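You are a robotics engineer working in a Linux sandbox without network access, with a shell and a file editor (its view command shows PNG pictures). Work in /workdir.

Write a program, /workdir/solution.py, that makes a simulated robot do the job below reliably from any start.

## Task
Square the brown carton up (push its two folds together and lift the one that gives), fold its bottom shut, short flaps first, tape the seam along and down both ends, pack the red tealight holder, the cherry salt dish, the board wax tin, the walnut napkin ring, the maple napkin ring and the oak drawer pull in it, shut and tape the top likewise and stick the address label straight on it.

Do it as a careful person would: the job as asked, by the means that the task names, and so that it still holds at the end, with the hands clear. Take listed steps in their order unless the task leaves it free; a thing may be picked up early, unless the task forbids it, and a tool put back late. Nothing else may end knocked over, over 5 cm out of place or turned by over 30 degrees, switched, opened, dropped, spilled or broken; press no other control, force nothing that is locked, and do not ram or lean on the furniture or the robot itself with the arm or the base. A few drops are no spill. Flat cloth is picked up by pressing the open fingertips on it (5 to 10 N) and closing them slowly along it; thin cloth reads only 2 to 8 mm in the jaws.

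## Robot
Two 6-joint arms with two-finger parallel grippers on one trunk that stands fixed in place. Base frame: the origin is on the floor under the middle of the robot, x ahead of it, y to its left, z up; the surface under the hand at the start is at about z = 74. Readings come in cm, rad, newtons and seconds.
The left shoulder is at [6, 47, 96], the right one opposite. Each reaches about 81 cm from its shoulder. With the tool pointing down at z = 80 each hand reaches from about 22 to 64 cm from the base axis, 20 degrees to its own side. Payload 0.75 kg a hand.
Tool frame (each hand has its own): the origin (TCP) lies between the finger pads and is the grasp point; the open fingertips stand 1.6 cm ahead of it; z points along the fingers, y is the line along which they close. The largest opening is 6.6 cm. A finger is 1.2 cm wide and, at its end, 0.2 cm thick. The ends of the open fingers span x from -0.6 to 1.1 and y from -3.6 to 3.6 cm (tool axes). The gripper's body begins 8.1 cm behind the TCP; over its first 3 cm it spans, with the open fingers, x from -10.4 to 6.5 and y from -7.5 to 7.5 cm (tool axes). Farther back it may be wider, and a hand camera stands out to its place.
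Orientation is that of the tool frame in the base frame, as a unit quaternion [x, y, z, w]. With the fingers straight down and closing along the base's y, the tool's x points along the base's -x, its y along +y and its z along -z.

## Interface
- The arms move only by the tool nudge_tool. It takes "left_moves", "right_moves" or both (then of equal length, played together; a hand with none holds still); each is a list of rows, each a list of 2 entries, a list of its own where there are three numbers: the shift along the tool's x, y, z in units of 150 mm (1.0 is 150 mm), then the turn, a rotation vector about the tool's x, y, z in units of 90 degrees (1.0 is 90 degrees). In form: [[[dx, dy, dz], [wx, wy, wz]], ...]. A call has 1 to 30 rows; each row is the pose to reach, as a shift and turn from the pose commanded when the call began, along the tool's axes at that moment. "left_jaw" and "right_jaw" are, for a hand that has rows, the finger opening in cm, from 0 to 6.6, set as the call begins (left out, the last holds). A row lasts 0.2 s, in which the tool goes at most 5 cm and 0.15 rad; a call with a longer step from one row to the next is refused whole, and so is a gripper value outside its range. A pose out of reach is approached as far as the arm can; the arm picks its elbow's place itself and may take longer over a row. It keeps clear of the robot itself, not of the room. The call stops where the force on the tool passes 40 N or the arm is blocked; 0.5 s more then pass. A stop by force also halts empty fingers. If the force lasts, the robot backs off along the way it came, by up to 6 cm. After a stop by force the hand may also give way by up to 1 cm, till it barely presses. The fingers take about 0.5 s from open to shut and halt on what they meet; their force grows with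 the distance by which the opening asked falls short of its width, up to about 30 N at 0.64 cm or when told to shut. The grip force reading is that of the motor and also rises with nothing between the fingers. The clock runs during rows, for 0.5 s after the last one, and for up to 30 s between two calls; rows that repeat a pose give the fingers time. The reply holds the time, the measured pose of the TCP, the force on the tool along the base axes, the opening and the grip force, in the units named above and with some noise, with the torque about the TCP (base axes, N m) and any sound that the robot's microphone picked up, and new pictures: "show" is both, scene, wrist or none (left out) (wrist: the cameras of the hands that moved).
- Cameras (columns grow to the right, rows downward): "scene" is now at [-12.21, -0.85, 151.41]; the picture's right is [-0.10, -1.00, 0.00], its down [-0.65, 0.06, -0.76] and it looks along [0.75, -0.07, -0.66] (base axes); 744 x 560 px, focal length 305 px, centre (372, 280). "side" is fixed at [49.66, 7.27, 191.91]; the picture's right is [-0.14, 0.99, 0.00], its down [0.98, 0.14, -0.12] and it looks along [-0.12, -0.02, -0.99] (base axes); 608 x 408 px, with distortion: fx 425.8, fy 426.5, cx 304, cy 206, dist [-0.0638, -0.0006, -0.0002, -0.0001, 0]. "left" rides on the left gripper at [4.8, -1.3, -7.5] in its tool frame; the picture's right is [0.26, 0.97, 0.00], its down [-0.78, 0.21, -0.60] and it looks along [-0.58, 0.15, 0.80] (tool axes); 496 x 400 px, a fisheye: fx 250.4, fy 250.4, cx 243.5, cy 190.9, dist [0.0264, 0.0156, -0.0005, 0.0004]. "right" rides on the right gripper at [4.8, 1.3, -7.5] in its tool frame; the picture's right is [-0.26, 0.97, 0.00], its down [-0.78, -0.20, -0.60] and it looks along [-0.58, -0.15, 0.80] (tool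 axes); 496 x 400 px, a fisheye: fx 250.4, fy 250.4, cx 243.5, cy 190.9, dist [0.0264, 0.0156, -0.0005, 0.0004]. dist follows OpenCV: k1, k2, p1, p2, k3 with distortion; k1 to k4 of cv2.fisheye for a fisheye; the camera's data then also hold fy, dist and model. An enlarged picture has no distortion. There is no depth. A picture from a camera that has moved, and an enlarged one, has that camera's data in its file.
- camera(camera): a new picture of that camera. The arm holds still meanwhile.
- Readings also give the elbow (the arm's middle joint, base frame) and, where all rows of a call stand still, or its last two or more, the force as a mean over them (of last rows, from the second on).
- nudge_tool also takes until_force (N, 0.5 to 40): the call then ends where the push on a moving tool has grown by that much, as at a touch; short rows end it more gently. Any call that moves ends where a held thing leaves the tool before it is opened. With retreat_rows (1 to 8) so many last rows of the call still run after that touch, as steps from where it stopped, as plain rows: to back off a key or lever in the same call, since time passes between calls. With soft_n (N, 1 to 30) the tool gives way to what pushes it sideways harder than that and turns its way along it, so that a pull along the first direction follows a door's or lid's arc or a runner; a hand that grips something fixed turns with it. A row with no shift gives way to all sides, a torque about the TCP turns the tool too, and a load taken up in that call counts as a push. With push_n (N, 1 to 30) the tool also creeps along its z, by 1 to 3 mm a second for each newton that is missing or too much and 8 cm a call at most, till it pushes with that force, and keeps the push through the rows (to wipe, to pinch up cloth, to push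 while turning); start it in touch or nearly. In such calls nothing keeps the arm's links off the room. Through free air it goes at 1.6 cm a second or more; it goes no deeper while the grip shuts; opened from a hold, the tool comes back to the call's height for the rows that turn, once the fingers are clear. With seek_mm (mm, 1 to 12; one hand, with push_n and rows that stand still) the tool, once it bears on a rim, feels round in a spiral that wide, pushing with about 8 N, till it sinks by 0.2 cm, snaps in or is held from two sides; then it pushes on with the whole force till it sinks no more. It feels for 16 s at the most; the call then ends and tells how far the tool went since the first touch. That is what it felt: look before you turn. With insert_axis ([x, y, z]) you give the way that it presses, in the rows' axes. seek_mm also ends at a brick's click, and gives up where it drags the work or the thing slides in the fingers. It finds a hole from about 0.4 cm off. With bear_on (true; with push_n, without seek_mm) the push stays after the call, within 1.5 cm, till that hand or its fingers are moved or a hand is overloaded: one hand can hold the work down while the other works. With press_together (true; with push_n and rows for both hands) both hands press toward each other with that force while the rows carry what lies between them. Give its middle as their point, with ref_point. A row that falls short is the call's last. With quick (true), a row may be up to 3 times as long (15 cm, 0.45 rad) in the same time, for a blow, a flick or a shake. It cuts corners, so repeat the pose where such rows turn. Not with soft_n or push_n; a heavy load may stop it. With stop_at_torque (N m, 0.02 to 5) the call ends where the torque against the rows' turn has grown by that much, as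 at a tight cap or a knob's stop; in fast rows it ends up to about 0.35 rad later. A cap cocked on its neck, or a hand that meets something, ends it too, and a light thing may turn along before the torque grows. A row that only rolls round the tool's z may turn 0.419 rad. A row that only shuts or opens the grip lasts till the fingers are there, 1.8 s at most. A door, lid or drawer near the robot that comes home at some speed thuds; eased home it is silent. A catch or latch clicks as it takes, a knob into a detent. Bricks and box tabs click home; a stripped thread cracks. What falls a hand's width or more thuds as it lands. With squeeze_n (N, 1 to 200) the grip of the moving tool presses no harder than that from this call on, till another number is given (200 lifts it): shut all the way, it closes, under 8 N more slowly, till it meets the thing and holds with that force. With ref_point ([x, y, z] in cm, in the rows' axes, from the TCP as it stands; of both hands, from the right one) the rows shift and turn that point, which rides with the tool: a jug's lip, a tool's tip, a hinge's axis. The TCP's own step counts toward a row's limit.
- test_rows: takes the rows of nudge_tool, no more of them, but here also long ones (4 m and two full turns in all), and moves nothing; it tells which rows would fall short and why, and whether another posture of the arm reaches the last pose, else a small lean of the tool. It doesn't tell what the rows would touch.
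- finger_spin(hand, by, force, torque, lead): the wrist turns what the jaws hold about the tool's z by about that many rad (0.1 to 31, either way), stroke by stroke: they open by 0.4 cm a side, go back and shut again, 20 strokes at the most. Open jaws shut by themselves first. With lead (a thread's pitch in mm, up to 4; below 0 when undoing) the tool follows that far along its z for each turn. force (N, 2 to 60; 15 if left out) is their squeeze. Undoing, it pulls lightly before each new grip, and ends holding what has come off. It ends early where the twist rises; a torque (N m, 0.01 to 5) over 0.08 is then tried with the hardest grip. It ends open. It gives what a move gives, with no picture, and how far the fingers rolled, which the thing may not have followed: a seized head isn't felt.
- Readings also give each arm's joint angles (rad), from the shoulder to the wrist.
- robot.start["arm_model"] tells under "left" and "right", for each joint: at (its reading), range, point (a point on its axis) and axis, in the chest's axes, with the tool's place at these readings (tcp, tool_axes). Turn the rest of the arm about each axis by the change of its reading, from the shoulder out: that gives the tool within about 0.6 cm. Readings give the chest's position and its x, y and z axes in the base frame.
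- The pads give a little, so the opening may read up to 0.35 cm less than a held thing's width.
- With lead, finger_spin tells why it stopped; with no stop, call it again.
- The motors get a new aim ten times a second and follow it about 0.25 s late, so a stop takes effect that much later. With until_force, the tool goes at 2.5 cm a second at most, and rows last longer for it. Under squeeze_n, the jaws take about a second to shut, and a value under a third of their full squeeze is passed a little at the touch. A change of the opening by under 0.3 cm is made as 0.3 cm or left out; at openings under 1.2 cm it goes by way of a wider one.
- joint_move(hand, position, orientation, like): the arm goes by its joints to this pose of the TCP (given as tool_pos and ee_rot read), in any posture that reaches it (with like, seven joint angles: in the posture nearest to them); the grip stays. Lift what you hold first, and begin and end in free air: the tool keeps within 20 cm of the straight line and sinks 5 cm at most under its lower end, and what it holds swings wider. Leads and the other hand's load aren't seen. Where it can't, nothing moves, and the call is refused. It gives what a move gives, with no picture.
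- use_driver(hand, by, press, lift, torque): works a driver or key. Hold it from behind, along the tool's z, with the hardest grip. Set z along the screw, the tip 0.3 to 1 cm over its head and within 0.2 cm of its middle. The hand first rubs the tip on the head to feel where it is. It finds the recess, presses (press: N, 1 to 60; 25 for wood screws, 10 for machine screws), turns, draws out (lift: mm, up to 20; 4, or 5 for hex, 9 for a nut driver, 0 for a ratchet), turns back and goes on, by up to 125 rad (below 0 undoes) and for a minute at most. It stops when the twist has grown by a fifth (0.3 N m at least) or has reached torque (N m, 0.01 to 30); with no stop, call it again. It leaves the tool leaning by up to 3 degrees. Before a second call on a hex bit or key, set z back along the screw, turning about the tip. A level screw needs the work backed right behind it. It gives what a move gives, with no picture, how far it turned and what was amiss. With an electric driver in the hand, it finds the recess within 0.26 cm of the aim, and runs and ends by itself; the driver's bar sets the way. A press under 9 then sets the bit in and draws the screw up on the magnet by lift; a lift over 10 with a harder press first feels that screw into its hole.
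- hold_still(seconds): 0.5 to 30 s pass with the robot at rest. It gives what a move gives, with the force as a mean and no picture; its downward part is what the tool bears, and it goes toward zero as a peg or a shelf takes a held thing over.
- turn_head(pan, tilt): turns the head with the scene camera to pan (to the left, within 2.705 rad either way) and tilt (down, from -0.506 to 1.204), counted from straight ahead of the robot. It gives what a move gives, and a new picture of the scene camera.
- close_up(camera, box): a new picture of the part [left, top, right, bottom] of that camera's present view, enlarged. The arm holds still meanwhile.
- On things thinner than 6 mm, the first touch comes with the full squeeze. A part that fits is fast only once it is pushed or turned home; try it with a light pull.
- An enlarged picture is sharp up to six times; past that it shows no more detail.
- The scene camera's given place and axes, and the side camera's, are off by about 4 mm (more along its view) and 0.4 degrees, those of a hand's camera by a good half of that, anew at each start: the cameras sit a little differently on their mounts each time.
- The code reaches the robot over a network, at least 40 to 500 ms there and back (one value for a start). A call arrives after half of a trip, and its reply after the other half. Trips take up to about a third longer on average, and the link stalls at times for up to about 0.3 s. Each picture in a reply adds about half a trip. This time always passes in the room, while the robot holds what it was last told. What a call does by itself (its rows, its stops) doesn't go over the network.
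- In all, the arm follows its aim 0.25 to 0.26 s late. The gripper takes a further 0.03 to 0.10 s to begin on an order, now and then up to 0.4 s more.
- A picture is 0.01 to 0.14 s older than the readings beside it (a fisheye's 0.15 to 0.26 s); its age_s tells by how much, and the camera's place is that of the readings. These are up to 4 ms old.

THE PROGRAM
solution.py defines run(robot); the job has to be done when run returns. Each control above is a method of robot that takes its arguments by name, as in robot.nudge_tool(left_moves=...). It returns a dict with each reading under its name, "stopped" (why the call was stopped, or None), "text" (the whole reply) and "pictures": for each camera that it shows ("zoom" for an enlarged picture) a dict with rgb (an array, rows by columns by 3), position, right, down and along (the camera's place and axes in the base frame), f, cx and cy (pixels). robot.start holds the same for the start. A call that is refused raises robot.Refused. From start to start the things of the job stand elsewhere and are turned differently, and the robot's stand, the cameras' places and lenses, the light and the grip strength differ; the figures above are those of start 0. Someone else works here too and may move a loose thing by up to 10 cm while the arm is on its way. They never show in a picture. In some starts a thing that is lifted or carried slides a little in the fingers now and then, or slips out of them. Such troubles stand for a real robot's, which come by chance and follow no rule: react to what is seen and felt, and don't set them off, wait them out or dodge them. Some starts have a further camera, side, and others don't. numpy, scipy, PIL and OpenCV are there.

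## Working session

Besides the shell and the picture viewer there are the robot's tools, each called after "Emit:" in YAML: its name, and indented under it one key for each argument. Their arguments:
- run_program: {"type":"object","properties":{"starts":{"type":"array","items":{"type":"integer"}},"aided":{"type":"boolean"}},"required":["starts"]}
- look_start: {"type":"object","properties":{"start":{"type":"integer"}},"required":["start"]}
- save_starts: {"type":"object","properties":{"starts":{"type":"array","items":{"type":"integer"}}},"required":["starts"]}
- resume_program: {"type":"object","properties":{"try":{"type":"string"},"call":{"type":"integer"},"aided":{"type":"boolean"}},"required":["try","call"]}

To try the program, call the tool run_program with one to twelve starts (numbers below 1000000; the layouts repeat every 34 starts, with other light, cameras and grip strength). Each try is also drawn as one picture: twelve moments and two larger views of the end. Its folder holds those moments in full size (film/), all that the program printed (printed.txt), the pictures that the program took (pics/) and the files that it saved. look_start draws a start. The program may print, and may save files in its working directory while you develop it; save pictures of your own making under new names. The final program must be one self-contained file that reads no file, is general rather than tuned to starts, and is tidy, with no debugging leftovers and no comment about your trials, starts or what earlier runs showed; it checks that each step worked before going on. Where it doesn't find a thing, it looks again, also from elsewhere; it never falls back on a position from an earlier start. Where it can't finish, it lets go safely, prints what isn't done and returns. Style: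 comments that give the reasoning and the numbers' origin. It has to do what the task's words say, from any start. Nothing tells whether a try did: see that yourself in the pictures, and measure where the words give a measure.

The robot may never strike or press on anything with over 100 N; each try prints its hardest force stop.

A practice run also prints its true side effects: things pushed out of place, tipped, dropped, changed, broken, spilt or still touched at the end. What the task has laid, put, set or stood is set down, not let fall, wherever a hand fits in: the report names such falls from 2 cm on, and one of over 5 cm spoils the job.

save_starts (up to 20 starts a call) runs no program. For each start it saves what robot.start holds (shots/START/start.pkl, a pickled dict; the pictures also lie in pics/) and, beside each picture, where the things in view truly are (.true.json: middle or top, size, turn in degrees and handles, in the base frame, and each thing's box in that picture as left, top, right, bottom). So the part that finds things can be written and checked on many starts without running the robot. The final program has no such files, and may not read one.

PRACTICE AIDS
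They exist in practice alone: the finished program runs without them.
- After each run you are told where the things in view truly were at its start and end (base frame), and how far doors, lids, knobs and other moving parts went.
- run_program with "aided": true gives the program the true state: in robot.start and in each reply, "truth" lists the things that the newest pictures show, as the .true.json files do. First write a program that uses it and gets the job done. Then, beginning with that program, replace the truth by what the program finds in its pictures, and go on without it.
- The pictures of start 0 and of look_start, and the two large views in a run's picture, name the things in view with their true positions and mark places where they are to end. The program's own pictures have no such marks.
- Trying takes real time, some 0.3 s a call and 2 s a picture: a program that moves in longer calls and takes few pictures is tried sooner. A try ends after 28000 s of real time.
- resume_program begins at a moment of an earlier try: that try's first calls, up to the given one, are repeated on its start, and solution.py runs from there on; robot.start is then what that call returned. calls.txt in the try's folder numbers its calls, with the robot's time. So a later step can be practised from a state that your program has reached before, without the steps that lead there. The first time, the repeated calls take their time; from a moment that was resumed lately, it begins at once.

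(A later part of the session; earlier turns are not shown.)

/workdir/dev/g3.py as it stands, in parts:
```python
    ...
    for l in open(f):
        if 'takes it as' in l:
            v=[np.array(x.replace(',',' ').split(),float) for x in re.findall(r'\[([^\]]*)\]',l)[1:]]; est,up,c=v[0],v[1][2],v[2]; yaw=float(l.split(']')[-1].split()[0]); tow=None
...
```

Emit:
run_program:
  starts: [2,7,13,15,19,20,27,32]
  aided: true

```text
start 2: the program ran to its end; ended at 698 s after 273 calls; force stops 0; side effects: none; picture: runs/111_start2/film.png
truly, at the start (base frame, cm): brown carton middle [47.5, 6.7, 74.2], turned -99.0 degrees; red tealight holder middle [54.6, 38.9, 76.9], turned -88.0 degrees; brown carton inside top [43.1, 7.4, 82.3], turned -99.0 degrees; cherry salt dish middle [37.6, 29.3, 76.7], turned -88.0 degrees; board wax tin middle [55.0, 30.1, 76.3], turned -88.0 degrees; walnut napkin ring middle [37.2, 38.1, 76.7], turned -88.0 degrees; maple napkin ring middle [46.3, 29.7, 76.7], turned -88.0 degrees; oak drawer pull middle [45.9, 38.5, 76.9], turned -88.0 degrees; address label middle [56.0, -47.8, 81.5], turned -126.0 degrees; brown carton back bottom flap middle [36.1, -7.7, 75.1], turned to 0.0 degrees (shut 90.0, open 0.0); brown carton back wall middle [45.1, -9.1, 75.1], turned to 178.0 degrees (shut 90.0, open 0.0); order board middle [46.1, 34.1, 74.6], turned -88.0 degrees; brown carton front bottom flap middle [38.4, 8.1, 74.2], turned to 0.0 degrees (shut 90.0, open 0.0); brown carton left bottom flap middle [39.3, 11.0, 74.8], turned to 0.0 degrees (shut 90.0, open 0.0); brown carton back top flap middle [54.1, -10.5, 75.1], turned to 0.0 degrees (shut 90.0, open 0.0); brown carton left wall middle [47.9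, 9.7, 74.8], turned to 2.0 degrees (shut 90.0, open 0.0)
truly, at the end (base frame, cm): brown carton middle [47.0, 8.1, 87.1], turned 6.0 degrees; red tealight holder middle [54.6, 38.9, 76.9], turned -88.0 degrees; brown carton inside top [46.2, 16.3, 91.6], turned 6.0 degrees; cherry salt dish middle [37.6, 29.3, 76.7], turned -88.0 degrees; board wax tin middle [55.0, 30.1, 76.3], turned -88.0 degrees; walnut napkin ring middle [37.2, 38.1, 76.7], turned -88.0 degrees; maple napkin ring middle [46.3, 29.7, 76.7], turned -88.0 degrees; oak drawer pull middle [45.9, 38.5, 76.9], turned -88.0 degrees; address label middle [56.0, -47.8, 81.5], turned -126.0 degrees; brown carton back wall middle [45.5, 24.4, 87.1], turned to 90.5 degrees (shut 90.0, open 0.0); brown carton back bottom flap middle [45.9, 20.4, 92.2], turned to 90.4 degrees (shut 90.0, open 0.0); brown carton left bottom flap middle [39.1, 15.6, 91.7], turned to 91.5 degrees (shut 90.0, open 0.0); brown carton left wall middle [35.1, 15.2, 87.1], turned to 89.5 degrees (shut 90.0, open 0.0); red tape gun middle [42.9, -27.7, 76.9], turned -8.0 degrees; order board middle [46.1, 34.1, 74.6], turned -88.0 degrees; brown carton back top flap middle [45.5, 24.4, 78.0], turned to 1.1 degrees (shut 90.0, open 0.0)
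truly, parts that move: brown carton back bottom flap turns from 90 (shut) to 0 (open) degrees: 0 at the start, -6.5 to 90.5 on the way, 90.4 at the end; brown carton back wall turns from 90 (shut) to 0 (open) degrees: 178 at the start, 45 to 178 on the way, 90.5 at the end; brown carton front bottom flap turns from 90 (shut) to 0 (open) degrees: 0 at the start, -5.1 to 90.4 on the way, 90.3 at the end; brown carton left bottom flap turns from 90 (shut) to 0 (open) degrees: 0 at the start, 0 to 150.3 on the way, 91.5 at the end; brown carton back top flap turns from 90 (shut) to 0 (open) degrees: 0 at the start, 0 to 1.1 on the way, 1.1 at the end; brown carton left wall turns from 90 (shut) to 0 (open) degrees: 2 at the start, 2 to 135 on the way, 89.5 at the end; brown carton left top flap turns from 90 (shut) to 0 (open) degrees: 0 at the start, 0 to 1.6 on the way, 1.5 at the end; brown carton front top flap turns from 90 (shut) to 0 (open) degrees: 0 at the start, 0 to 1.4 on the way, 0.5 at the end
The carton is packed, taped and labelled.
The tape gun has left the fingers before it was laid down.

start 7: the program ran to its end; ended at 571 s after 233 calls; force stops 0; side effects: none; picture: runs/111_start7/film.png
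truly, at the start (base frame, cm): red tealight holder middle [58.1, 25.1, 76.9], turned 170.0 degrees; brown carton inside top [41.4, 5.4, 82.3], turned -92.0 degrees; cherry salt dish middle [52.5, 43.8, 76.7], turned 170.0 degrees; board wax tin middle [49.4, 26.7, 76.3], turned 170.0 degrees; walnut napkin ring middle [61.2, 42.2, 76.7], turned 170.0 degrees; maple napkin ring middle [51.0, 35.2, 76.7], turned 170.0 degrees; oak drawer pull middle [59.6, 33.7, 76.9], turned 170.0 degrees; address label middle [47.3, -46.3, 81.5], turned -95.0 degrees; brown carton back bottom flap middle [36.3, -10.5, 75.1], turned to 0.0 degrees (shut 90.0, open 0.0); brown carton front bottom flap middle [36.8, 5.5, 74.2], turned to 0.0 degrees (shut 90.0, open 0.0); brown carton left bottom flap middle [37.2, 8.5, 74.8], turned to 0.0 degrees (shut 90.0, open 0.0); brown carton back wall middle [45.5, -10.8, 75.1], turned to 178.0 degrees (shut 90.0, open 0.0); brown carton left wall middle [46.0, 8.2, 74.8], turned to 2.0 degrees (shut 90.0, open 0.0); order board middle [55.3, 34.4, 74.6], turned 170.0 degrees; brown carton left top flap middle [54.7, 8.0, 74.8], turned to 0.0 degrees (shut 90.0, open 0.0); brown carton back top flap middle [54.6, -11.0, 75.1], turned to 0.0 degrees (shut 90.0, open 0.0)
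truly, at the end (base frame, cm): brown carton middle [31.2, -6.1, 87.1], turned -27.0 degrees; red tealight holder middle [58.1, 25.1, 76.9], turned 170.0 degrees; brown carton inside top [35.0, 1.2, 91.6], turned -27.0 degrees; cherry salt dish middle [52.5, 43.8, 76.7], turned 170.0 degrees; board wax tin middle [49.4, 26.7, 76.3], turned 170.0 degrees; walnut napkin ring middle [61.2, 42.2, 76.7], turned 170.0 degrees; maple napkin ring middle [51.0, 35.2, 76.7], turned 170.0 degrees; oak drawer pull middle [59.6, 33.7, 76.9], turned 170.0 degrees; address label middle [47.3, -46.3, 81.5], turned -95.0 degrees; label feeder middle [50.5, -46.6, 77.7], turned -95.0 degrees; brown carton left wall middle [25.0, 6.4, 87.1], turned to 90.8 degrees (shut 90.0, open 0.0); brown carton left bottom flap middle [28.6, 4.6, 91.6], turned to 92.8 degrees (shut 90.0, open 0.0); brown carton back wall middle [38.5, 8.6, 87.1], turned to 89.2 degrees (shut 90.0, open 0.0); brown carton back bottom flap middle [36.7, 4.9, 92.2], turned to 90.4 degrees (shut 90.0, open 0.0); order board middle [55.3, 34.4, 74.6], turned 170.0 degrees; brown carton front bottom flap middle [33.1, -2.5, 92.2], turned to 90.4 degrees (shut 90.0, open 0.0)
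truly, parts that move: brown carton back bottom flap turns from 90 (shut) to 0 (open) degrees: 0 at the start, -6.3 to 90.6 on the way, 90.4 at the end; brown carton front bottom flap turns from 90 (shut) to 0 (open) degrees: 0 at the start, -4.1 to 90.6 on the way, 90.4 at the end; brown carton left bottom flap turns from 90 (shut) to 0 (open) degrees: 0 at the start, 0 to 151.8 on the way, 92.8 at the end; brown carton back wall turns from 90 (shut) to 0 (open) degrees: 178 at the start, 45 to 178 on the way, 89.2 at the end; brown carton left wall turns from 90 (shut) to 0 (open) degrees: 2 at the start, 2 to 135 on the way, 90.8 at the end; brown carton left top flap turns from 90 (shut) to 0 (open) degrees: 0 at the start, 0 to 0 on the way, 0 at the end; brown carton back top flap turns from 90 (shut) to 0 (open) degrees: 0 at the start, 0 to 1 on the way, 0.9 at the end; brown carton front top flap turns from 90 (shut) to 0 (open) degrees: 0 at the start, 0 to 1.3 on the way, 0.8 at the end
The carton is packed, taped and labelled.
The tape gun has left the fingers before it was laid down.

start 13: the program ran to its end; ended at 1270 s after 485 calls; force stops 0; side effects: none; picture: runs/111_start13/film.png
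truly, at the start (base frame, cm): brown carton middle [36.6, 7.7, 74.2], turned -88.0 degrees; red tealight holder middle [53.0, 33.0, 76.9], turned -141.0 degrees; brown carton inside top [32.2, 7.5, 82.3], turned -88.0 degrees; cherry salt dish middle [35.2, 41.0, 76.7], turned -141.0 degrees; board wax tin middle [46.1, 27.5, 76.3], turned -141.0 degrees; walnut napkin ring middle [42.1, 46.5, 76.7], turned -141.0 degrees; maple napkin ring middle [40.7, 34.2, 76.7], turned -141.0 degrees; oak drawer pull middle [47.5, 39.8, 76.9], turned -141.0 degrees; address label middle [48.2, -51.4, 81.5], turned -61.0 degrees; brown carton front bottom flap middle [27.5, 7.4, 74.2], turned to 0.0 degrees (shut 90.0, open 0.0); brown carton left bottom flap middle [27.8, 10.4, 74.8], turned to 0.0 degrees (shut 90.0, open 0.0); brown carton back bottom flap middle [28.1, -8.6, 75.1], turned to 0.0 degrees (shut 90.0, open 0.0); brown carton left wall middle [36.5, 10.7, 74.8], turned to 2.0 degrees (shut 90.0, open 0.0); brown carton back wall middle [37.2, -8.3, 75.1], turned to 178.0 degrees (shut 90.0, open 0.0); brown carton front top flap middle [45.7, 8.0, 74.2], turned to 0.0 degrees (shut 90.0, open 0.0); brown carton left top flap middle [45.3, 11.0, 74.8], turned to 0.0 degrees (shut 90.0, open 0.0)
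truly, at the end (base frame, cm): brown carton middle [31.7, -7.8, 87.1], turned -31.0 degrees; red tealight holder middle [53.0, 33.0, 76.9], turned -141.0 degrees; cherry salt dish middle [35.2, 41.0, 76.7], turned -141.0 degrees; board wax tin middle [46.1, 27.5, 76.3], turned -141.0 degrees; walnut napkin ring middle [42.1, 46.5, 76.7], turned -141.0 degrees; maple napkin ring middle [40.7, 34.2, 76.7], turned -141.0 degrees; oak drawer pull middle [47.5, 39.8, 76.9], turned -141.0 degrees; address label middle [48.2, -51.4, 81.5], turned -61.0 degrees; order board middle [44.1, 37.0, 74.6], turned -141.0 degrees; label feeder middle [51.1, -49.8, 77.7], turned -61.0 degrees; brown carton front bottom flap middle [33.4, -5.0, 94.6], turned to 53.4 degrees (shut 90.0, open 0.0); brown carton left wall middle [26.6, 4.9, 87.1], turned to 88.1 degrees (shut 90.0, open 0.0); brown carton left bottom flap middle [30.0, 2.7, 91.7], turned to 92.2 degrees (shut 90.0, open 0.0); brown carton back bottom flap middle [38.9, 3.2, 94.6], turned to 53.5 degrees (shut 90.0, open 0.0); brown carton back wall middle [40.6, 6.0, 87.1], turned to 91.9 degrees (shut 90.0, open 0.0); brown carton right bottom flap middle [42.3, -4.5, 91.4], turned to 95.5 degrees (shut 90.0, open 0.0)
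truly, parts that move: brown carton front bottom flap turns from 90 (shut) to 0 (open) degrees: 0 at the start, -5 to 90.4 on the way, 53.4 at the end; brown carton left bottom flap turns from 90 (shut) to 0 (open) degrees: 0 at the start, 0 to 151.7 on the way, 92.2 at the end; brown carton back bottom flap turns from 90 (shut) to 0 (open) degrees: 0 at the start, -6.1 to 90.5 on the way, 53.5 at the end; brown carton left wall turns from 90 (shut) to 0 (open) degrees: 2 at the start, 2 to 135 on the way, 88.1 at the end; brown carton back wall turns from 90 (shut) to 0 (open) degrees: 178 at the start, 45 to 178 on the way, 91.9 at the end; brown carton front top flap turns from 90 (shut) to 0 (open) degrees: 0 at the start, 0 to 1.4 on the way, 1.2 at the end; brown carton left top flap turns from 90 (shut) to 0 (open) degrees: 0 at the start, 0 to 0 on the way, 0 at the end; brown carton back top flap turns from 90 (shut) to 0 (open) degrees: 0 at the start, 0 to 5.8 on the way, 1.4 at the end
The tape gun has left the fingers before it was laid down.
Trouble with shutting and taping its bottom: stopped in row 9 (right hand): the held thing left the tool; the commanded pose is now the measured one.
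The tape gun has left the fingers before it was laid down.
Trouble with shutting and taping its bottom: stopped in row 15 (right hand): the held thing left the tool; the commanded pose is now the measured one.
Trouble with shutting and taping its bottom: the fallen tape gun won't lie on its plate.
Not done: shutting and taping its bottom.

start 15: the program ran to its end; ended at 896 s after 350 calls; force stops 0; side effects: none; picture: runs/111_start15/film.png
truly, at the start (base frame, cm): brown carton middle [40.7, -3.5, 74.2], turned -71.0 degrees; red tealight holder middle [40.6, 21.8, 76.9], turned 92.0 degrees; brown carton inside top [36.5, -5.0, 82.3], turned -71.0 degrees; cherry salt dish middle [57.6, 31.2, 76.7], turned 92.0 degrees; board wax tin middle [40.2, 30.5, 76.3], turned 92.0 degrees; walnut napkin ring middle [58.0, 22.5, 76.7], turned 92.0 degrees; maple napkin ring middle [48.9, 30.9, 76.7], turned 92.0 degrees; oak drawer pull middle [49.3, 22.1, 76.9], turned 92.0 degrees; address label middle [50.1, -60.8, 81.5], turned -73.0 degrees; brown carton left bottom flap middle [31.4, -3.6, 74.8], turned to 0.0 degrees (shut 90.0, open 0.0); brown carton front bottom flap middle [32.1, -6.5, 74.2], turned to 0.0 degrees (shut 90.0, open 0.0); order board middle [49.1, 26.5, 74.6], turned 92.0 degrees; brown carton left wall middle [39.7, -0.7, 74.8], turned to 2.0 degrees (shut 90.0, open 0.0); brown carton back bottom flap middle [37.3, -21.6, 75.1], turned to 0.0 degrees (shut 90.0, open 0.0); brown carton left top flap middle [48.0, 2.2, 74.8], turned to 0.0 degrees (shut 90.0, open 0.0); brown carton front top flap middle [49.3, -0.5, 74.2], turned to 0.0 degrees (shut 90.0, open 0.0)
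truly, at the end (base frame, cm): brown carton middle [28.8, -5.8, 87.1], turned -17.0 degrees; red tealight holder middle [40.6, 21.8, 76.9], turned 92.0 degrees; brown carton inside top [31.2, 2.0, 91.6], turned -17.0 degrees; cherry salt dish middle [57.6, 31.2, 76.7], turned 92.0 degrees; board wax tin middle [40.2, 30.5, 76.3], turned 92.0 degrees; walnut napkin ring middle [58.0, 22.5, 76.7], turned 92.0 degrees; maple napkin ring middle [48.9, 30.9, 76.7], turned 92.0 degrees; oak drawer pull middle [49.3, 22.1, 76.9], turned 92.0 degrees; address label middle [50.1, -60.8, 81.5], turned -73.0 degrees; brown carton back wall middle [34.0, 9.8, 87.1], turned to 91.5 degrees (shut 90.0, open 0.0); brown carton back bottom flap middle [32.8, 5.9, 92.2], turned to 90.3 degrees (shut 90.0, open 0.0); label feeder middle [53.2, -59.8, 77.7], turned -73.0 degrees; order board middle [49.1, 26.5, 74.6], turned 92.0 degrees; brown carton left bottom flap middle [24.6, 4.0, 91.6], turned to 92.5 degrees (shut 90.0, open 0.0); brown carton left wall middle [20.7, 5.3, 87.1], turned to 88.5 degrees (shut 90.0, open 0.0); brown carton front bottom flap middle [30.0, -1.9, 92.2], turned to 90.2 degrees (shut 90.0, open 0.0)
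truly, parts that move: brown carton left bottom flap turns from 90 (shut) to 0 (open) degrees: 0 at the start, 0 to 153.7 on the way, 92.5 at the end; brown carton front bottom flap turns from 90 (shut) to 0 (open) degrees: 0 at the start, 0 to 90.4 on the way, 90.2 at the end; brown carton left wall turns from 90 (shut) to 0 (open) degrees: 2 at the start, 2 to 135 on the way, 88.5 at the end; brown carton back bottom flap turns from 90 (shut) to 0 (open) degrees: 0 at the start, -5.6 to 90.3 on the way, 90.3 at the end; brown carton left top flap turns from 90 (shut) to 0 (open) degrees: 0 at the start, 0 to 0.1 on the way, 0.1 at the end; brown carton front top flap turns from 90 (shut) to 0 (open) degrees: 0 at the start, 0 to 1.3 on the way, 0.8 at the end; brown carton back wall turns from 90 (shut) to 0 (open) degrees: 178 at the start, 45 to 178 on the way, 91.5 at the end; brown carton back top flap turns from 90 (shut) to 0 (open) degrees: 0 at the start, -1.4 to 1 on the way, 1 at the end
The carton is packed, taped and labelled.
The tape gun has left the fingers before it was laid down.
The tape gun has left the fingers before it was laid down.
The tape gun has left the fingers before it was laid down.
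The tape gun has left the fingers before it was laid down.

start 19: the program ran to its end; ended at 1084 s after 411 calls; force stops 0; side effects: none; picture: runs/111_start19/film.png
truly, at the start (base frame, cm): brown carton middle [46.8, 0.1, 74.2], turned -106.0 degrees; red tealight holder middle [59.8, 25.3, 76.9], turned -178.0 degrees; brown carton inside top [42.6, 1.4, 82.3], turned -106.0 degrees; cherry salt dish middle [50.4, 42.3, 76.7], turned -178.0 degrees; board wax tin middle [51.0, 25.0, 76.3], turned -178.0 degrees; walnut napkin ring middle [59.2, 42.6, 76.7], turned -178.0 degrees; maple napkin ring middle [50.7, 33.6, 76.7], turned -178.0 degrees; oak drawer pull middle [59.5, 34.0, 76.9], turned -178.0 degrees; address label middle [48.1, -55.6, 81.5], turned -80.0 degrees; order board middle [55.1, 33.8, 74.6], turned -178.0 degrees; brown carton back bottom flap middle [33.5, -12.6, 75.1], turned to 0.0 degrees (shut 90.0, open 0.0); brown carton front bottom flap middle [38.1, 2.7, 74.2], turned to 0.0 degrees (shut 90.0, open 0.0); brown carton left bottom flap middle [39.3, 5.5, 74.8], turned to 0.0 degrees (shut 90.0, open 0.0); brown carton back wall middle [42.3, -15.2, 75.1], turned to 178.0 degrees (shut 90.0, open 0.0); brown carton left wall middle [47.7, 3.0, 74.8], turned to 2.0 degrees (shut 90.0, open 0.0); brown carton left top flap middle [56.1, 0.5, 74.8], turned to 0.0 degrees (shut 90.0, open 0.0)
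truly, at the end (base frame, cm): brown carton middle [28.5, -7.2, 87.1], turned -31.0 degrees; red tealight holder middle [59.8, 25.3, 76.9], turned -178.0 degrees; brown carton inside top [32.7, -0.2, 91.6], turned -31.0 degrees; cherry salt dish middle [50.4, 42.3, 76.7], turned -178.0 degrees; board wax tin middle [51.0, 25.0, 76.3], turned -178.0 degrees; walnut napkin ring middle [59.2, 42.6, 76.7], turned -178.0 degrees; maple napkin ring middle [50.7, 33.6, 76.7], turned -178.0 degrees; oak drawer pull middle [59.5, 34.0, 76.9], turned -178.0 degrees; address label middle [48.1, -55.6, 81.5], turned -80.0 degrees; label feeder middle [51.4, -55.0, 77.7], turned -80.0 degrees; brown carton left wall middle [23.1, 5.6, 87.1], turned to 90.5 degrees (shut 90.0, open 0.0); brown carton left bottom flap middle [26.6, 3.5, 91.7], turned to 91.2 degrees (shut 90.0, open 0.0); brown carton back wall middle [36.8, 6.8, 87.1], turned to 89.5 degrees (shut 90.0, open 0.0); brown carton front bottom flap middle [30.6, -3.8, 92.2], turned to 90.3 degrees (shut 90.0, open 0.0); brown carton back bottom flap middle [34.7, 3.4, 92.2], turned to 90.3 degrees (shut 90.0, open 0.0); order board middle [55.1, 33.8, 74.6], turned -178.0 degrees
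truly, parts that move: brown carton back bottom flap turns from 90 (shut) to 0 (open) degrees: 0 at the start, -6.8 to 90.7 on the way, 90.3 at the end; brown carton front bottom flap turns from 90 (shut) to 0 (open) degrees: 0 at the start, -4.4 to 90.7 on the way, 90.3 at the end; brown carton left bottom flap turns from 90 (shut) to 0 (open) degrees: 0 at the start, 0 to 149.9 on the way, 91.2 at the end; brown carton back wall turns from 90 (shut) to 0 (open) degrees: 178 at the start, 45 to 178 on the way, 89.5 at the end; brown carton left wall turns from 90 (shut) to 0 (open) degrees: 2 at the start, 2 to 135 on the way, 90.5 at the end; brown carton left top flap turns from 90 (shut) to 0 (open) degrees: 0 at the start, 0 to 0 on the way, 0 at the end; brown carton front top flap turns from 90 (shut) to 0 (open) degrees: 0 at the start, 0 to 2.5 on the way, 1 at the end; brown carton right bottom flap turns from 90 (shut) to 0 (open) degrees: -0 at the start, -0 to 158.2 on the way, 95.5 at the end
The carton is packed, taped and labelled.
The tape gun has left the fingers before it was laid down.
The tape gun has left the fingers before it was laid down.
The tape gun has left the fingers before it was laid down.
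The tape gun has left the fingers before it was laid down.

start 20: the program ran to its end; ended at 1151 s after 462 calls; force stops 0; side effects: none; picture: runs/111_start20/film.png
truly, at the start (base frame, cm): brown carton middle [44.9, -8.3, 74.2], turned -101.0 degrees; red tealight holder middle [43.9, 26.4, 76.9], turned 71.0 degrees; brown carton inside top [40.6, -7.5, 82.3], turned -101.0 degrees; cherry salt dish middle [63.2, 29.2, 76.7], turned 71.0 degrees; board wax tin middle [46.7, 34.7, 76.3], turned 71.0 degrees; walnut napkin ring middle [60.4, 20.8, 76.7], turned 71.0 degrees; maple napkin ring middle [55.0, 31.9, 76.7], turned 71.0 degrees; oak drawer pull middle [52.1, 23.6, 76.9], turned 71.0 degrees; address label middle [50.9, -58.1, 81.5], turned -119.0 degrees; brown carton left bottom flap middle [36.9, -3.7, 74.8], turned to 0.0 degrees (shut 90.0, open 0.0); brown carton front bottom flap middle [36.0, -6.6, 74.2], turned to 0.0 degrees (shut 90.0, open 0.0); brown carton left wall middle [45.5, -5.3, 74.8], turned to 2.0 degrees (shut 90.0, open 0.0); brown carton back bottom flap middle [33.0, -22.3, 75.1], turned to 0.0 degrees (shut 90.0, open 0.0); brown carton back wall middle [41.9, -24.0, 75.1], turned to 178.0 degrees (shut 90.0, open 0.0); brown carton left top flap middle [54.1, -7.0, 74.8], turned to 0.0 degrees (shut 90.0, open 0.0); brown carton front top flap middle [53.9, -10.0, 74.2], turned to 0.0 degrees (shut 90.0, open 0.0)
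truly, at the end (base frame, cm): brown carton middle [30.6, -8.1, 87.1], turned -15.0 degrees; red tealight holder middle [43.9, 26.4, 76.9], turned 71.0 degrees; brown carton inside top [32.7, -0.2, 91.6], turned -15.0 degrees; cherry salt dish middle [63.2, 29.2, 76.7], turned 71.0 degrees; board wax tin middle [46.7, 34.7, 76.3], turned 71.0 degrees; walnut napkin ring middle [60.4, 20.8, 76.7], turned 71.0 degrees; maple napkin ring middle [55.0, 31.9, 76.7], turned 71.0 degrees; oak drawer pull middle [52.1, 23.6, 76.9], turned 71.0 degrees; address label middle [50.9, -58.1, 81.5], turned -119.0 degrees; red tape gun middle [44.1, -42.9, 76.9], turned 0.0 degrees; brown carton back wall middle [35.4, 7.6, 87.1], turned to 92.0 degrees (shut 90.0, open 0.0); brown carton front bottom flap middle [31.6, -4.1, 92.2], turned to 90.2 degrees (shut 90.0, open 0.0); label feeder middle [53.8, -59.7, 77.7], turned -119.0 degrees; brown carton back bottom flap middle [34.3, 3.6, 92.2], turned to 90.3 degrees (shut 90.0, open 0.0); order board middle [53.6, 27.8, 74.6], turned 71.0 degrees; brown carton left bottom flap middle [26.1, 1.5, 91.8], turned to 90.4 degrees (shut 90.0, open 0.0)
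truly, parts that move: brown carton left bottom flap turns from 90 (shut) to 0 (open) degrees: 0 at the start, 0 to 149.7 on the way, 90.4 at the end; brown carton front bottom flap turns from 90 (shut) to 0 (open) degrees: 0 at the start, -3.9 to 90.4 on the way, 90.2 at the end; brown carton left wall turns from 90 (shut) to 0 (open) degrees: 2 at the start, 2 to 135 on the way, 88 at the end; brown carton back bottom flap turns from 90 (shut) to 0 (open) degrees: 0 at the start, -6.1 to 90.4 on the way, 90.3 at the end; brown carton back wall turns from 90 (shut) to 0 (open) degrees: 178 at the start, 45 to 178 on the way, 92 at the end; brown carton left top flap turns from 90 (shut) to 0 (open) degrees: 0 at the start, 0 to 0 on the way, 0 at the end; brown carton front top flap turns from 90 (shut) to 0 (open) degrees: 0 at the start, 0 to 2 on the way, 2 at the end; brown carton back top flap turns from 90 (shut) to 0 (open) degrees: 0 at the start, -0.1 to 1.4 on the way, -0.1 at the end
The carton is packed, taped and labelled.
The tape gun has left the fingers before it was laid down.
The tape gun has left the fingers before it was laid down.
The tape gun has left the fingers before it was laid down.
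The tape gun has left the fingers before it was laid down.

start 27: the program ran to its end; ended at 1330 s after 514 calls; force stops 0; side effects: none; picture: runs/111_start27/film.png
truly, at the start (base frame, cm): brown carton middle [37.0, 18.4, 74.2], turned -89.0 degrees; red tealight holder middle [51.9, 47.2, 76.9], turned -100.0 degrees; brown carton inside top [32.6, 18.3, 82.3], turned -89.0 degrees; cherry salt dish middle [33.2, 41.6, 76.7], turned -100.0 degrees; board wax tin middle [50.4, 38.6, 76.3], turned -100.0 degrees; walnut napkin ring middle [34.8, 50.3, 76.7], turned -100.0 degrees; maple napkin ring middle [41.8, 40.1, 76.7], turned -100.0 degrees; oak drawer pull middle [43.4, 48.7, 76.9], turned -100.0 degrees; address label middle [49.7, -41.0, 81.5], turned -90.0 degrees; brown carton back bottom flap middle [28.3, 2.2, 75.1], turned to 0.0 degrees (shut 90.0, open 0.0); brown carton back wall middle [37.4, 2.4, 75.1], turned to 178.0 degrees (shut 90.0, open 0.0); brown carton back top flap middle [46.5, 2.6, 75.1], turned to 0.0 degrees (shut 90.0, open 0.0); brown carton front bottom flap middle [27.9, 18.2, 74.2], turned to 0.0 degrees (shut 90.0, open 0.0); brown carton left bottom flap middle [28.2, 21.2, 74.8], turned to 0.0 degrees (shut 90.0, open 0.0); brown carton left wall middle [37.0, 21.4, 74.8], turned to 2.0 degrees (shut 90.0, open 0.0); brown carton front top flap middle [46.2, 18.6, 74.2], turned to 0.0 degrees (shut 90.0, open 0.0)
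truly, at the end (base frame, cm): brown carton middle [25.9, -4.5, 87.1], turned -40.0 degrees; red tealight holder middle [51.9, 47.2, 76.9], turned -100.0 degrees; brown carton inside top [31.2, 1.7, 91.6], turned -40.0 degrees; cherry salt dish middle [33.2, 41.6, 76.7], turned -100.0 degrees; board wax tin middle [50.4, 38.6, 76.3], turned -100.0 degrees; walnut napkin ring middle [34.8, 50.3, 76.7], turned -100.0 degrees; maple napkin ring middle [41.8, 40.1, 76.7], turned -100.0 degrees; oak drawer pull middle [43.4, 48.7, 76.9], turned -100.0 degrees; address label middle [45.5, -41.0, 81.5], turned -50.0 degrees; order board middle [42.6, 44.4, 74.6], turned -100.0 degrees; label feeder middle [48.0, -38.9, 77.7], turned -50.0 degrees; red tape gun middle [42.8, -26.2, 76.9], turned 2.0 degrees; brown carton left wall middle [22.9, 8.8, 87.1], turned to 88.2 degrees (shut 90.0, open 0.0); brown carton left bottom flap middle [25.9, 6.1, 91.8], turned to 90.9 degrees (shut 90.0, open 0.0); brown carton back wall middle [36.9, 7.7, 87.1], turned to 91.8 degrees (shut 90.0, open 0.0); brown carton back bottom flap middle [34.2, 4.6, 92.2], turned to 90.3 degrees (shut 90.0, open 0.0)
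truly, parts that move: brown carton back bottom flap turns from 90 (shut) to 0 (open) degrees: 0 at the start, -5.5 to 90.5 on the way, 90.3 at the end; brown carton back wall turns from 90 (shut) to 0 (open) degrees: 178 at the start, 45 to 178 on the way, 91.8 at the end; brown carton back top flap turns from 90 (shut) to 0 (open) degrees: 0 at the start, 0 to 5.5 on the way, 0.6 at the end; brown carton front bottom flap turns from 90 (shut) to 0 (open) degrees: 0 at the start, -2.6 to 90.4 on the way, 90.1 at the end; brown carton left bottom flap turns from 90 (shut) to 0 (open) degrees: 0 at the start, 0 to 149.6 on the way, 90.9 at the end; brown carton left wall turns from 90 (shut) to 0 (open) degrees: 2 at the start, 2 to 135 on the way, 88.2 at the end; brown carton front top flap turns from 90 (shut) to 0 (open) degrees: 0 at the start, 0 to 1.4 on the way, 0.9 at the end; brown carton left top flap turns from 90 (shut) to 0 (open) degrees: 0 at the start, 0 to 0.2 on the way, 0.2 at the end
The tape gun has left the fingers before it was laid down.
Trouble with shutting and taping its bottom: stopped in row 22 (right hand): the held thing left the tool; the commanded pose is now the measured one.
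The carton is packed, taped and labelled.
The tape gun has left the fingers before it was laid down.
The tape gun has left the fingers before it was laid down.
The tape gun has left the fingers before it was laid down.
The tape gun has left the fingers before it was laid down.

start 32: the program ran to its end; ended at 715 s after 279 calls; force stops 0; side effects: order gun on the floor; picture: runs/111_start32/film.png
truly, at the start (base frame, cm): brown carton middle [46.2, 12.3, 74.2], turned -99.0 degrees; red tealight holder middle [55.2, 43.6, 76.9], turned -84.0 degrees; brown carton inside top [41.8, 13.0, 82.3], turned -99.0 degrees; cherry salt dish middle [38.7, 33.2, 76.7], turned -84.0 degrees; board wax tin middle [56.0, 34.9, 76.3], turned -84.0 degrees; walnut napkin ring middle [37.9, 41.9, 76.7], turned -84.0 degrees; maple napkin ring middle [47.4, 34.0, 76.7], turned -84.0 degrees; oak drawer pull middle [46.5, 42.8, 76.9], turned -84.0 degrees; address label middle [47.8, -43.0, 81.5], turned -89.0 degrees; brown carton back bottom flap middle [34.6, -2.0, 75.1], turned to 0.0 degrees (shut 90.0, open 0.0); order board middle [47.0, 38.4, 74.6], turned -84.0 degrees; brown carton front bottom flap middle [37.2, 13.7, 74.2], turned to 0.0 degrees (shut 90.0, open 0.0); brown carton back wall middle [43.6, -3.5, 75.1], turned to 178.0 degrees (shut 90.0, open 0.0); brown carton left bottom flap middle [38.0, 16.6, 74.8], turned to 0.0 degrees (shut 90.0, open 0.0); brown carton left wall middle [46.7, 15.2, 74.8], turned to 2.0 degrees (shut 90.0, open 0.0); brown carton back top flap middle [52.6, -5.0, 75.1], turned to 0.0 degrees (shut 90.0, open 0.0)
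truly, at the end (base frame, cm): brown carton middle [35.6, -0.6, 87.1], turned -17.0 degrees; red tealight holder middle [55.2, 43.6, 76.9], turned -84.0 degrees; brown carton inside top [38.0, 7.2, 91.6], turned -17.0 degrees; cherry salt dish middle [38.7, 33.2, 76.7], turned -84.0 degrees; board wax tin middle [56.0, 34.9, 76.3], turned -84.0 degrees; walnut napkin ring middle [37.9, 41.9, 76.7], turned -84.0 degrees; maple napkin ring middle [47.4, 34.0, 76.7], turned -84.0 degrees; oak drawer pull middle [46.5, 42.8, 76.9], turned -84.0 degrees; address label middle [47.9, -43.0, 81.5], turned -89.0 degrees; brown carton back wall middle [40.7, 15.0, 87.1], turned to 91.3 degrees (shut 90.0, open 0.0); order board middle [47.0, 38.4, 74.6], turned -84.0 degrees; brown carton left bottom flap middle [31.3, 9.1, 91.8], turned to 90.6 degrees (shut 90.0, open 0.0); brown carton left wall middle [27.4, 10.4, 87.1], turned to 88.7 degrees (shut 90.0, open 0.0); label feeder middle [51.2, -43.0, 77.7], turned -89.0 degrees; brown carton back bottom flap middle [39.5, 11.1, 92.2], turned to 90.3 degrees (shut 90.0, open 0.0); brown carton back top flap middle [40.6, 14.9, 78.0], turned to 1.2 degrees (shut 90.0, open 0.0)
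truly, parts that move: brown carton back bottom flap turns from 90 (shut) to 0 (open) degrees: 0 at the start, -5.7 to 90.4 on the way, 90.3 at the end; brown carton front bottom flap turns from 90 (shut) to 0 (open) degrees: 0 at the start, -3.9 to 90.3 on the way, 90.2 at the end; brown carton back wall turns from 90 (shut) to 0 (open) degrees: 178 at the start, 45 to 178 on the way, 91.3 at the end; brown carton left bottom flap turns from 90 (shut) to 0 (open) degrees: 0 at the start, 0 to 146.3 on the way, 90.6 at the end; brown carton left wall turns from 90 (shut) to 0 (open) degrees: 2 at the start, 2 to 135 on the way, 88.7 at the end; brown carton back top flap turns from 90 (shut) to 0 (open) degrees: 0 at the start, 0 to 1.2 on the way, 1.2 at the end; brown carton left top flap turns from 90 (shut) to 0 (open) degrees: 0 at the start, 0 to 0 on the way, 0 at the end; brown carton front top flap turns from 90 (shut) to 0 (open) degrees: 0 at the start, 0 to 1.3 on the way, 0.7 at the end
The carton is packed, taped and labelled.
The tape gun has left the fingers before it was laid down.
The tape gun has left the fingers before it was laid down.
```

```bash
cd /workdir; dev/LL 111 "RETRY|DROP|LOST|BACK|takes it|tow |halted|CRASH|stopped" 165 | sed -e 's/takes it as//; s/view //; s/ t90 w8.//; s/ t90 w9.//; s/the commanded pose.*//; s/RETRY gun slipped.*//; s/| true \(\[[^]]*\]\) \[[^]]*\]/| \1/; s/,13.1//; s/stopped: stopped in//; s/  */ /g' -e "s/{'lean': /L/; s/, 'aside': /,/" | grep -v '^$'
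```

```text
#### runs/111_start2
DROP 0.24
 [215] [ 42.5 -9.2 330. ] [ 0. 0. -1.] True | [39.8, -6.5, 76.7] -30.0 176 C 40.6,12.1 y14
 tow [ 0 -4 15] 0.0 1.0 0.0 L30,0}
 [230] [ 43.6 -8.3 319.2] [ 0. 0. -1.] False | [41.5, -5.1, 76.7] -41.0 176 C 43.3,15.3 y11
 tow [-8 -8 0] 0.0 1.0 -1.4 L30,0}
 [239] [ 36.6 -16.2 310.4] [ 0. 0. -1.] True | [35.1, -12.7, 76.7] -49.0 176 C 46.2,16.2 y6
 tow [ 0 0 15] 0.0 1.0 0.0 L30,0}
 [254] [ 37.7 -14.5 321.5] [ 0. 0. -1.] True | [35.6, -10.9, 76.7] -39.0 174 C 46.2,16.2 y6
 [268] [ 46.5 -27.3 352.2] [0. 0. 1.] True | [42.9, -27.7, 76.9] -8.0 0 C 46.2,16.2 y6
BACK 270 C 46.2,16.2 y6
RETRY [270] the right hand can't reach [ 58. 8. 103.] ['straighten', 'reach', 'arc', 'posture']
#### runs/111_start7
DROP 0.54
RETRY [217] the fallen tape gun can't be seen ['slide_home', 'recover', 'find_fallen']
RETRY [230] the fallen tape gun can't be seen ['slide_home', 'recover', 'find_fallen']
LOST 230
#### runs/111_start13
 [136] row 9 (right hand): the held thing left the tool; 
 [145] [ 48. -25.3 335.2] [0. 0. 1.] True | [44.5, -24.5, 76.9] -25.0 0 C 35.9,-0.8 y-31
RETRY [156] stopped in row 9 (right hand): the held thing left the tool; 
 [191] row 15 (right hand): the held thing left the tool; 
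 [199] [ 71.7 -21. 322.6] [ 0.4 -0.9 0. ] True | [54.1, -12.6, 104.0] 138.0 92 C 36.1,-0.9 y-31
 [205] [ 72. -25. 25.9] [ 0.4 -0.9 0. ] True | [77.0, -25.9, 78.9] -155.0 90 C 36.1,-0.9 y-31
 [211] [ 73.7 -29.3 38.9] [ 0.4 -0.9 0. ] True | [78.8, -29.2, 78.9] -142.0 90 C 36.1,-0.9 y-31
 [217] [ 77.6 -34.9 57.5] [ 0.4 -0.9 0. ] True | [82.4, -33.3, 78.9] -123.0 90 C 36.1,-0.9 y-31
 [223] [ 80.7 -37.2 67.1] [ 0.4 -0.9 0. ] True | [85.2, -34.9, 78.9] -113.0 90 C 36.1,-0.9 y-31
 halted 224
 [232] [ 80.7 -37.2 67.1] [ 0.4 -0.9 0. ] True | [85.2, -34.9, 78.9] -113.0 90 C 36.1,-0.9 y-31
 halted 233
 [241] [ 80.7 -37.2 67.1] [ 0.4 -0.9 0. ] True | [85.2, -34.9, 78.9] -113.0 90 C 36.1,-0.9 y-31
 halted 242
 [250] [ 80.7 -37.2 67.1] [ 0.4 -0.9 0. ] True | [85.2, -34.9, 78.9] -113.0 90 C 36.1,-0.9 y-31
 halted 251
RETRY [256] stopped in row 15 (right hand): the held thing left the tool; 
 [263] [ 80.7 -37.2 67.2] [ 0.4 -0.9 0. ] True | [85.2, -34.9, 78.9] -113.0 90 C 36.1,-0.9 y-31
 halted 264
 [272] [ 80.7 -37.2 67.1] [ 0.4 -0.9 0. ] True | [85.2, -34.9, 78.9] -113.0 90 C 36.1,-0.9 y-31
 halted 273
 [281] [ 80.7 -37.2 67.1] [ 0.4 -0.9 0. ] True | [85.2, -34.9, 78.9] -113.0 90 C 36.1,-0.9 y-31
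 halted 282
 [290] [ 80.7 -37.2 67.1] [ 0.4 -0.9 0. ] True | [85.2, -34.9, 78.9] -113.0 90 C 36.1,-0.9 y-31
 halted 291
 [299] [ 80.7 -37.2 67.1] [ 0.4 -0.9 0. ] True | [85.2, -34.9, 78.9] -113.0 90 C 36.1,-0.9 y-31
 halted 300
 [308] [ 80.7 -37.2 67.1] [ 0.4 -0.9 0. ] True | [85.2, -34.9, 78.9] -113.0 90 C 36.1,-0.9 y-31
 halted 309
 [317] [ 80.7 -37.2 67.1] [ 0.4 -0.9 0. ] True | [85.2, -34.9, 78.9] -113.0 90 C 36.1,-0.9 y-31
 halted 318
 [326] [ 80.7 -37.2 67.1] [ 0.4 -0.9 0. ] True | [85.2, -34.9, 78.9] -113.0 90 C 36.1,-0.9 y-31
 halted 327
RETRY [332] the fallen tape gun won't lie on its plate ['g', 'seal', 'fetch', 'slide_home', 'recover']
 [338] [ 80.7 -37.2 67.1] [ 0.4 -0.9 0. ] True | [85.2, -34.9, 78.9] -113.0 90 C 36.1,-0.9 y-31
 halted 339
 [347] [ 80.7 -37.2 67.1] [ 0.4 -0.9 0. ] True | [85.2, -34.9, 78.9] -113.0 90 C 36.1,-0.9 y-31
 halted 348
 [356] [ 80.7 -37.2 67.1] [ 0.4 -0.9 0. ] True | [85.2, -34.9, 78.9] -113.0 90 C 36.1,-0.9 y-31
 halted 357
 [365] [ 80.7 -37.2 67.1] [ 0.4 -0.9 0. ] True | [85.2, -34.9, 78.9] -113.0 90 C 36.1,-0.9 y-31
 halted 366
 [374] [ 80.7 -37.2 67.1] [ 0.4 -0.9 0. ] True | [85.2, -34.9, 78.9] -113.0 90 C 36.1,-0.9 y-31
 halted 375
 [383] [ 80.7 -37.2 67.2] [ 0.4 -0.9 0. ] True | [85.2, -34.9, 78.9] -113.0 90 C 36.1,-0.9 y-31
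 halted 384
 [392] [ 80.7 -37.2 67.1] [ 0.4 -0.9 0. ] True | [85.2, -34.9, 78.9] -113.0 90 C 36.1,-0.9 y-31
 halted 393
 [401] [ 80.7 -37.2 67.1] [ 0.4 -0.9 0. ] True | [85.2, -34.9, 78.9] -113.0 90 C 36.1,-0.9 y-31
 halted 402
 [413] [ 80.7 -37.2 67.1] [ 0.4 -0.9 0. ] True | [85.2, -34.9, 78.9] -113.0 90 C 36.1,-0.9 y-31
 halted 414
 [422] [ 80.7 -37.2 67.1] [ 0.4 -0.9 0. ] True | [85.2, -34.9, 78.9] -113.0 90 C 36.1,-0.9 y-31
 halted 423
 [431] [ 80.7 -37.2 67.1] [ 0.4 -0.9 0. ] True | [85.2, -34.9, 78.9] -113.0 90 C 36.1,-0.9 y-31
 halted 432
 [440] [ 80.7 -37.2 67.1] [ 0.4 -0.9 0. ] True | [85.2, -34.9, 78.9] -113.0 90 C 36.1,-0.9 y-31
 halted 441
 [449] [ 80.7 -37.2 67.1] [ 0.4 -0.9 0. ] True | [85.2, -34.9, 78.9] -113.0 90 C 36.1,-0.9 y-31
 halted 450
 [458] [ 80.7 -37.2 67.1] [ 0.4 -0.9 0. ] True | [85.2, -34.9, 78.9] -113.0 90 C 36.1,-0.9 y-31
 halted 459
 [467] [ 80.7 -37.2 67.1] [ 0.4 -0.9 0. ] True | [85.2, -34.9, 78.9] -113.0 90 C 36.1,-0.9 y-31
 halted 468
 [476] [ 80.7 -37.2 67.1] [ 0.4 -0.9 0. ] True | [85.2, -34.9, 78.9] -113.0 90 C 36.1,-0.9 y-31
 halted 477
RETRY [482] the fallen tape gun won't lie on its plate ['fetch', 'slide_home', 'recover']
#### runs/111_start15
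DROP 0.65
 [205] [ 41. -39.2 171.6] [ 0. 0. -1.] True | [44.3, -40.4, 76.7] 171.0 176 C 36.6,-0.9 y-35
 [218] [ 45.2 -38.1 3.1] [0. 0. 1.] True | [41.6, -39.1, 76.9] 3.0 0 C 36.6,-0.9 y-35
BACK 220 C 36.6,-0.9 y-35
DROP 0.59
 [246] [ 43.2 -31.7 193.8] [ 0. 0. -1.] True | [46.8, -31.5, 76.7] -168.0 176 C 36.6,-0.9 y-35
 [259] [ 45.2 -38.1 3.2] [0. 0. 1.] True | [41.6, -39.1, 76.9] 3.0 0 C 36.6,-0.9 y-35
BACK 261 C 36.6,-0.9 y-35
DROP 1.29
 [287] [ 52.8 -26.6 141.6] [0. 0. 1.] True | [56.2, -27.9, 76.9] 141.0 0 C 33.1,3.3 y-48
BACK 300 C 33.0,3.5 y-48
DROP 4.06
 [333] [ 69.9 -16.3 114. ] [0. 0. 1.] True | [72.2, -19.1, 76.9] 114.0 0 C 31.4,2.0 y-17
 [340] [ 69.8 -16.4 114. ] [0. 0. 1.] True | [72.2, -19.1, 76.9] 114.0 0 C 31.4,2.0 y-17
RETRY [340] the fallen tape gun is out of reach ['slide_home', 'recover']
 [347] [ 69.8 -16.4 114. ] [0. 0. 1.] True | [72.2, -19.1, 76.9] 114.0 0 C 31.4,2.0 y-17
RETRY [347] the fallen tape gun is out of reach ['slide_home', 'recover']
LOST 347
#### runs/111_start19
DROP 0.19
 [196] [ 42.6 -5. 356.5] [ 0. 0. -1.] False | [38.6, -4.1, 76.7] -2.0 175 C 40.1,8.7 y4
 tow [-4 -4 0] 0.0 0.5 0.0 L55,0}
 [198] row 10 (right hand): the arm was blocked (hand on something outside); 
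 halted 198
 [206] [ 42.7 -5.1 352.5] [ 0. 0. -1.] True | [38.8, -4.1, 76.9] -7.0 180 C 44.0,10.2 y-7
 [211] row 18 (right hand): the held thing left the tool; 
 halted 211
 [219] [ 31.4 -15.8 161.2] [ 0. 0. -1.] True | [34.2, -18.2, 76.7] 161.0 176 C 43.2,12.8 y-20
 [232] [ 53.7 -36.8 355.9] [0. 0. 1.] True | [49.6, -37.9, 76.9] -4.0 0 C 43.2,12.8 y-20
BACK 234 C 43.2,12.8 y-20
DROP 0.46
 [264] [ 51.7 -17.8 182.8] [0. 0. 1.] False | [55.0, -17.3, 76.9] -178.0 0 C 37.4,-0.9 y-22
 tow [-4 -4 0] 0.0 -1.1 -0.1 end
 [273] [ 48.3 -21.5 185.4] [0. 0. 1.] True | [51.6, -20.8, 76.9] -175.0 0 C 37.4,-0.9 y-22
BACK 287 C 37.4,-0.9 y-22
DROP 0.81
 [319] [ 43.1 -36.9 165.5] [ 0. 0. -1.] True | [45.8, -39.2, 76.7] 165.0 176 C 36.5,-2.5 y-30
 [332] [ 54.2 -36.7 -4. ] [0. 0. 1.] True | [50.1, -37.9, 76.9] -4.0 0 C 36.5,-2.5 y-30
BACK 334 C 36.5,-2.5 y-30
DROP 3.7
 [358] [ 57.4 -15.4 167.8] [-0.8 -0.6 0. ] False | [64.8, -15.9, 81.0] 158.0 90 C 32.6,-0.2 y-31
 [370] [ 60.7 -13.8 -2. ] [ 0.4 -0.9 0. ] True | [64.0, -16.9, 80.8] -175.0 90 C 32.6,-0.2 y-31
 [382] [ 56.7 -6.9 161. ] [0. 0. 1.] False | [60.5, -6.2, 76.9] 163.0 0 C 32.6,-0.2 y-31
 [395] [ 56.6 -6.6 160.5] [0. 0. 1.] False | [60.5, -6.2, 76.9] 163.0 0 C 32.6,-0.2 y-31
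RETRY [395] the fallen tape gun is out of reach ['slide_home', 'recover']
 [408] [ 56.5 -6.8 161. ] [0. 0. 1.] False | [60.5, -6.2, 76.9] 163.0 0 C 32.6,-0.2 y-31
RETRY [408] the fallen tape gun is out of reach ['slide_home', 'recover']
LOST 408
#### runs/111_start20
DROP 0.7
 [201] [ 37.7 -19.9 328.5] [-0.8 -0.6 0. ] True | [37.8, -23.8, 82.7] 147.0 90 C 35.8,-0.2 y-29
 [207] [ 42.6 -15.5 321.8] [-0.8 -0.6 0. ] False | [42.1, -19.1, 82.7] 141.0 90 C 35.8,-0.2 y-29
 [219] [ 45.9 -9.8 183.6] [0. 0. 1.] False | [49.3, -8.8, 76.9] -177.0 0 C 38.1,5.4 y-4
 tow [ -4 -12 0] 0.0 0.2 -5.3 end
 [228] [ 42.1 -21.7 182.8] [0. 0. 1.] True | [45.6, -20.8, 76.9] -178.0 0 C 38.1,5.4 y-4
BACK 243 C 38.1,5.4 y-4
DROP 0.03
 [276] [ 41.3 -18.2 334. ] [0. 0. 1.] True | [37.6, -17.7, 76.9] -26.0 0 C 36.5,0.9 y-26
BACK 289 C 36.5,0.9 y-26
 [313] row 12 (right hand): the held thing left the tool; 
 [321] [ 57.6 -27. 101. ] [0. 0. 1.] True | [59.2, -30.6, 76.9] 101.0 0 C 34.0,3.0 y-31
BACK 334 C 34.0,3.0 y-31
DROP 3.43
 [372] [ 59.8 -11.8 110.5] [0. 0. 1.] False | [61.8, -15.1, 76.9] 111.0 0 C 33.1,0.3 y-15
 tow [ 0 -8 -15] 0.0 0.1 0.0 L30,0}
 [391] [ 60.5 -11.9 108.1] [0. 0. 1.] False | [61.9, -15.1, 76.9] 110.0 0 C 33.1,0.2 y-15
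 tow [ 0 -8 -15] 0.0 0.9 0.0 L30,0}
RETRY [396] the fingers missed the tape gun ['slide_home', 'recover', 'tow', 'take']
 [410] [ 60.3 -11.6 108. ] [0. 0. 1.] False | [62.0, -15.0, 76.9] 109.0 0 C 33.0,-0.1 y-15
 tow [ 0 -8 -15] 0.0 0.7 0.0 L30,0}
 [413] row 2 (right hand): the arm was blocked (forearm on something outside); 
 halted 413
 [427] [ 60.8 -10.7 104.8] [0. 0. 1.] False | [62.5, -14.1, 76.9] 105.0 0 C 33.0,-0.2 y-15
 tow [ 0 -8 -15] 0.0 -0.1 0.0 end
 [436] [ 60.6 -18.4 89.8] [0. 0. 1.] True | [61.4, -22.2, 76.9] 90.0 0 C 33.0,-0.2 y-15
BACK 459 C 33.0,-0.2 y-15
#### runs/111_start27
 [138] row 22 (right hand): the held thing left the tool; 
 [147] [ 47.8 -24.2 -4. ] [ 0. 0. -1.] True | [43.8, -22.5, 76.7] -3.0 175 C 35.2,-1.1 y-32
 [161] [ 46.8 -24.1 -0.1] [0. 0. 1.] True | [43.0, -24.8, 76.9] 0.0 0 C 35.2,-1.1 y-32
RETRY [172] stopped in row 22 (right hand): the held thing left the tool; 
DROP 0.03
 [268] [ 36.6 -17.2 338.9] [0. 0. 1.] True | [32.8, -16.5, 76.9] -21.0 0 C 36.1,1.7 y-30
BACK 280 C 36.1,1.7 y-30
DROP 0.44
 [312] [ 54.6 -21.2 217.4] [ 0. 0. -1.] False | [41.8, -21.6, 99.1] -25.0 79 C 36.4,-1.3 y-28
 tow [-12 -8 -30] 0.0 -0.8 -2.9 end
 [321] [ 43.1 -28.8 187.2] [ 0. 0. -1.] True | [46.6, -29.3, 76.7] -174.0 176 C 36.4,-1.3 y-28
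 tow [-4 0 0] 0.0 1.0 0.0 L12,40}
 [334] [ 44.6 -23.4 175.1] [ 0. 0. -1.] True | [47.8, -24.4, 76.7] 175.0 176 C 36.4,-1.3 y-28
 [347] [ 47.1 -24. -0.2] [0. 0. 1.] True | [43.2, -24.7, 76.9] 0.0 0 C 36.4,-1.3 y-28
BACK 359 C 36.4,-1.3 y-28
DROP 1.82
 [386] [ 55.7 -29.9 169.5] [ 0. 0. -1.] True | [51.9, -16.8, 109.9] -8.0 92 C 30.7,2.3 y-52
 tow [-12 4 0] 0.0 -0.5 -0.7 L30,-40}
 [395] [ 44.3 -26.7 167.2] [ 0. 0. -1.] True | [47.3, -28.2, 76.7] 167.0 176 C 30.7,2.3 y-52
 tow [-4 4 0] 0.0 1.0 0.0 L12,0}
 [404] [ 39.2 -20.7 180.4] [ 0. 0. -1.] True | [42.7, -21.6, 76.7] 180.0 176 C 30.7,2.3 y-52
 [417] [ 46.8 -24. -0.4] [0. 0. 1.] True | [43.0, -24.7, 76.9] 0.0 0 C 30.7,2.3 y-52
BACK 429 C 30.7,2.3 y-52
DROP 2.32
 [461] [ 72.5 -30. 163.9] [ 0. 0. -1.] True | [53.2, -15.4, 110.3] 8.0 92 C 31.6,1.4 y-40
 tow [-28 12 -15] 1.0 -0.5 0.0 L12,0}
 [477] [ 42.9 -12. 183.5] [ 0. 0. -1.] False | [46.3, -12.5, 76.7] -177.0 175 C 31.3,1.6 y-40
 tow [ -4 -12 0] 0.0 1.0 0.0 end
 [486] [ 39.8 -23.4 182.4] [ 0. 0. -1.] True | [43.2, -24.3, 76.7] -179.0 176 C 31.3,1.6 y-40
 [499] [ 46.8 -24. -0.2] [0. 0. 1.] True | [43.1, -24.7, 76.9] 0.0 0 C 31.4,1.6 y-40
BACK 511 C 31.4,1.6 y-40
#### runs/111_start32
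DROP 0.69
 [205] [ 59.1 -25.5 111.2] [0. 0. 1.] True | [38.5, -23.0, 103.5] -40.0 82 C 35.3,-1.4 y-36
BACK 218 C 35.3,-1.4 y-36
DROP 0.05
 [238] [35.1 -8.5 0.6] [0.1 1. 0. ] True | [31.6, -11.4, 78.1] 5.0 90 C 38.2,7.2 y-17
RETRY [263] the fallen tape gun can't be seen ['slide_home', 'recover', 'find_fallen']
RETRY [276] the fallen tape gun can't be seen ['slide_home', 'recover', 'find_fallen']
LOST 276
```

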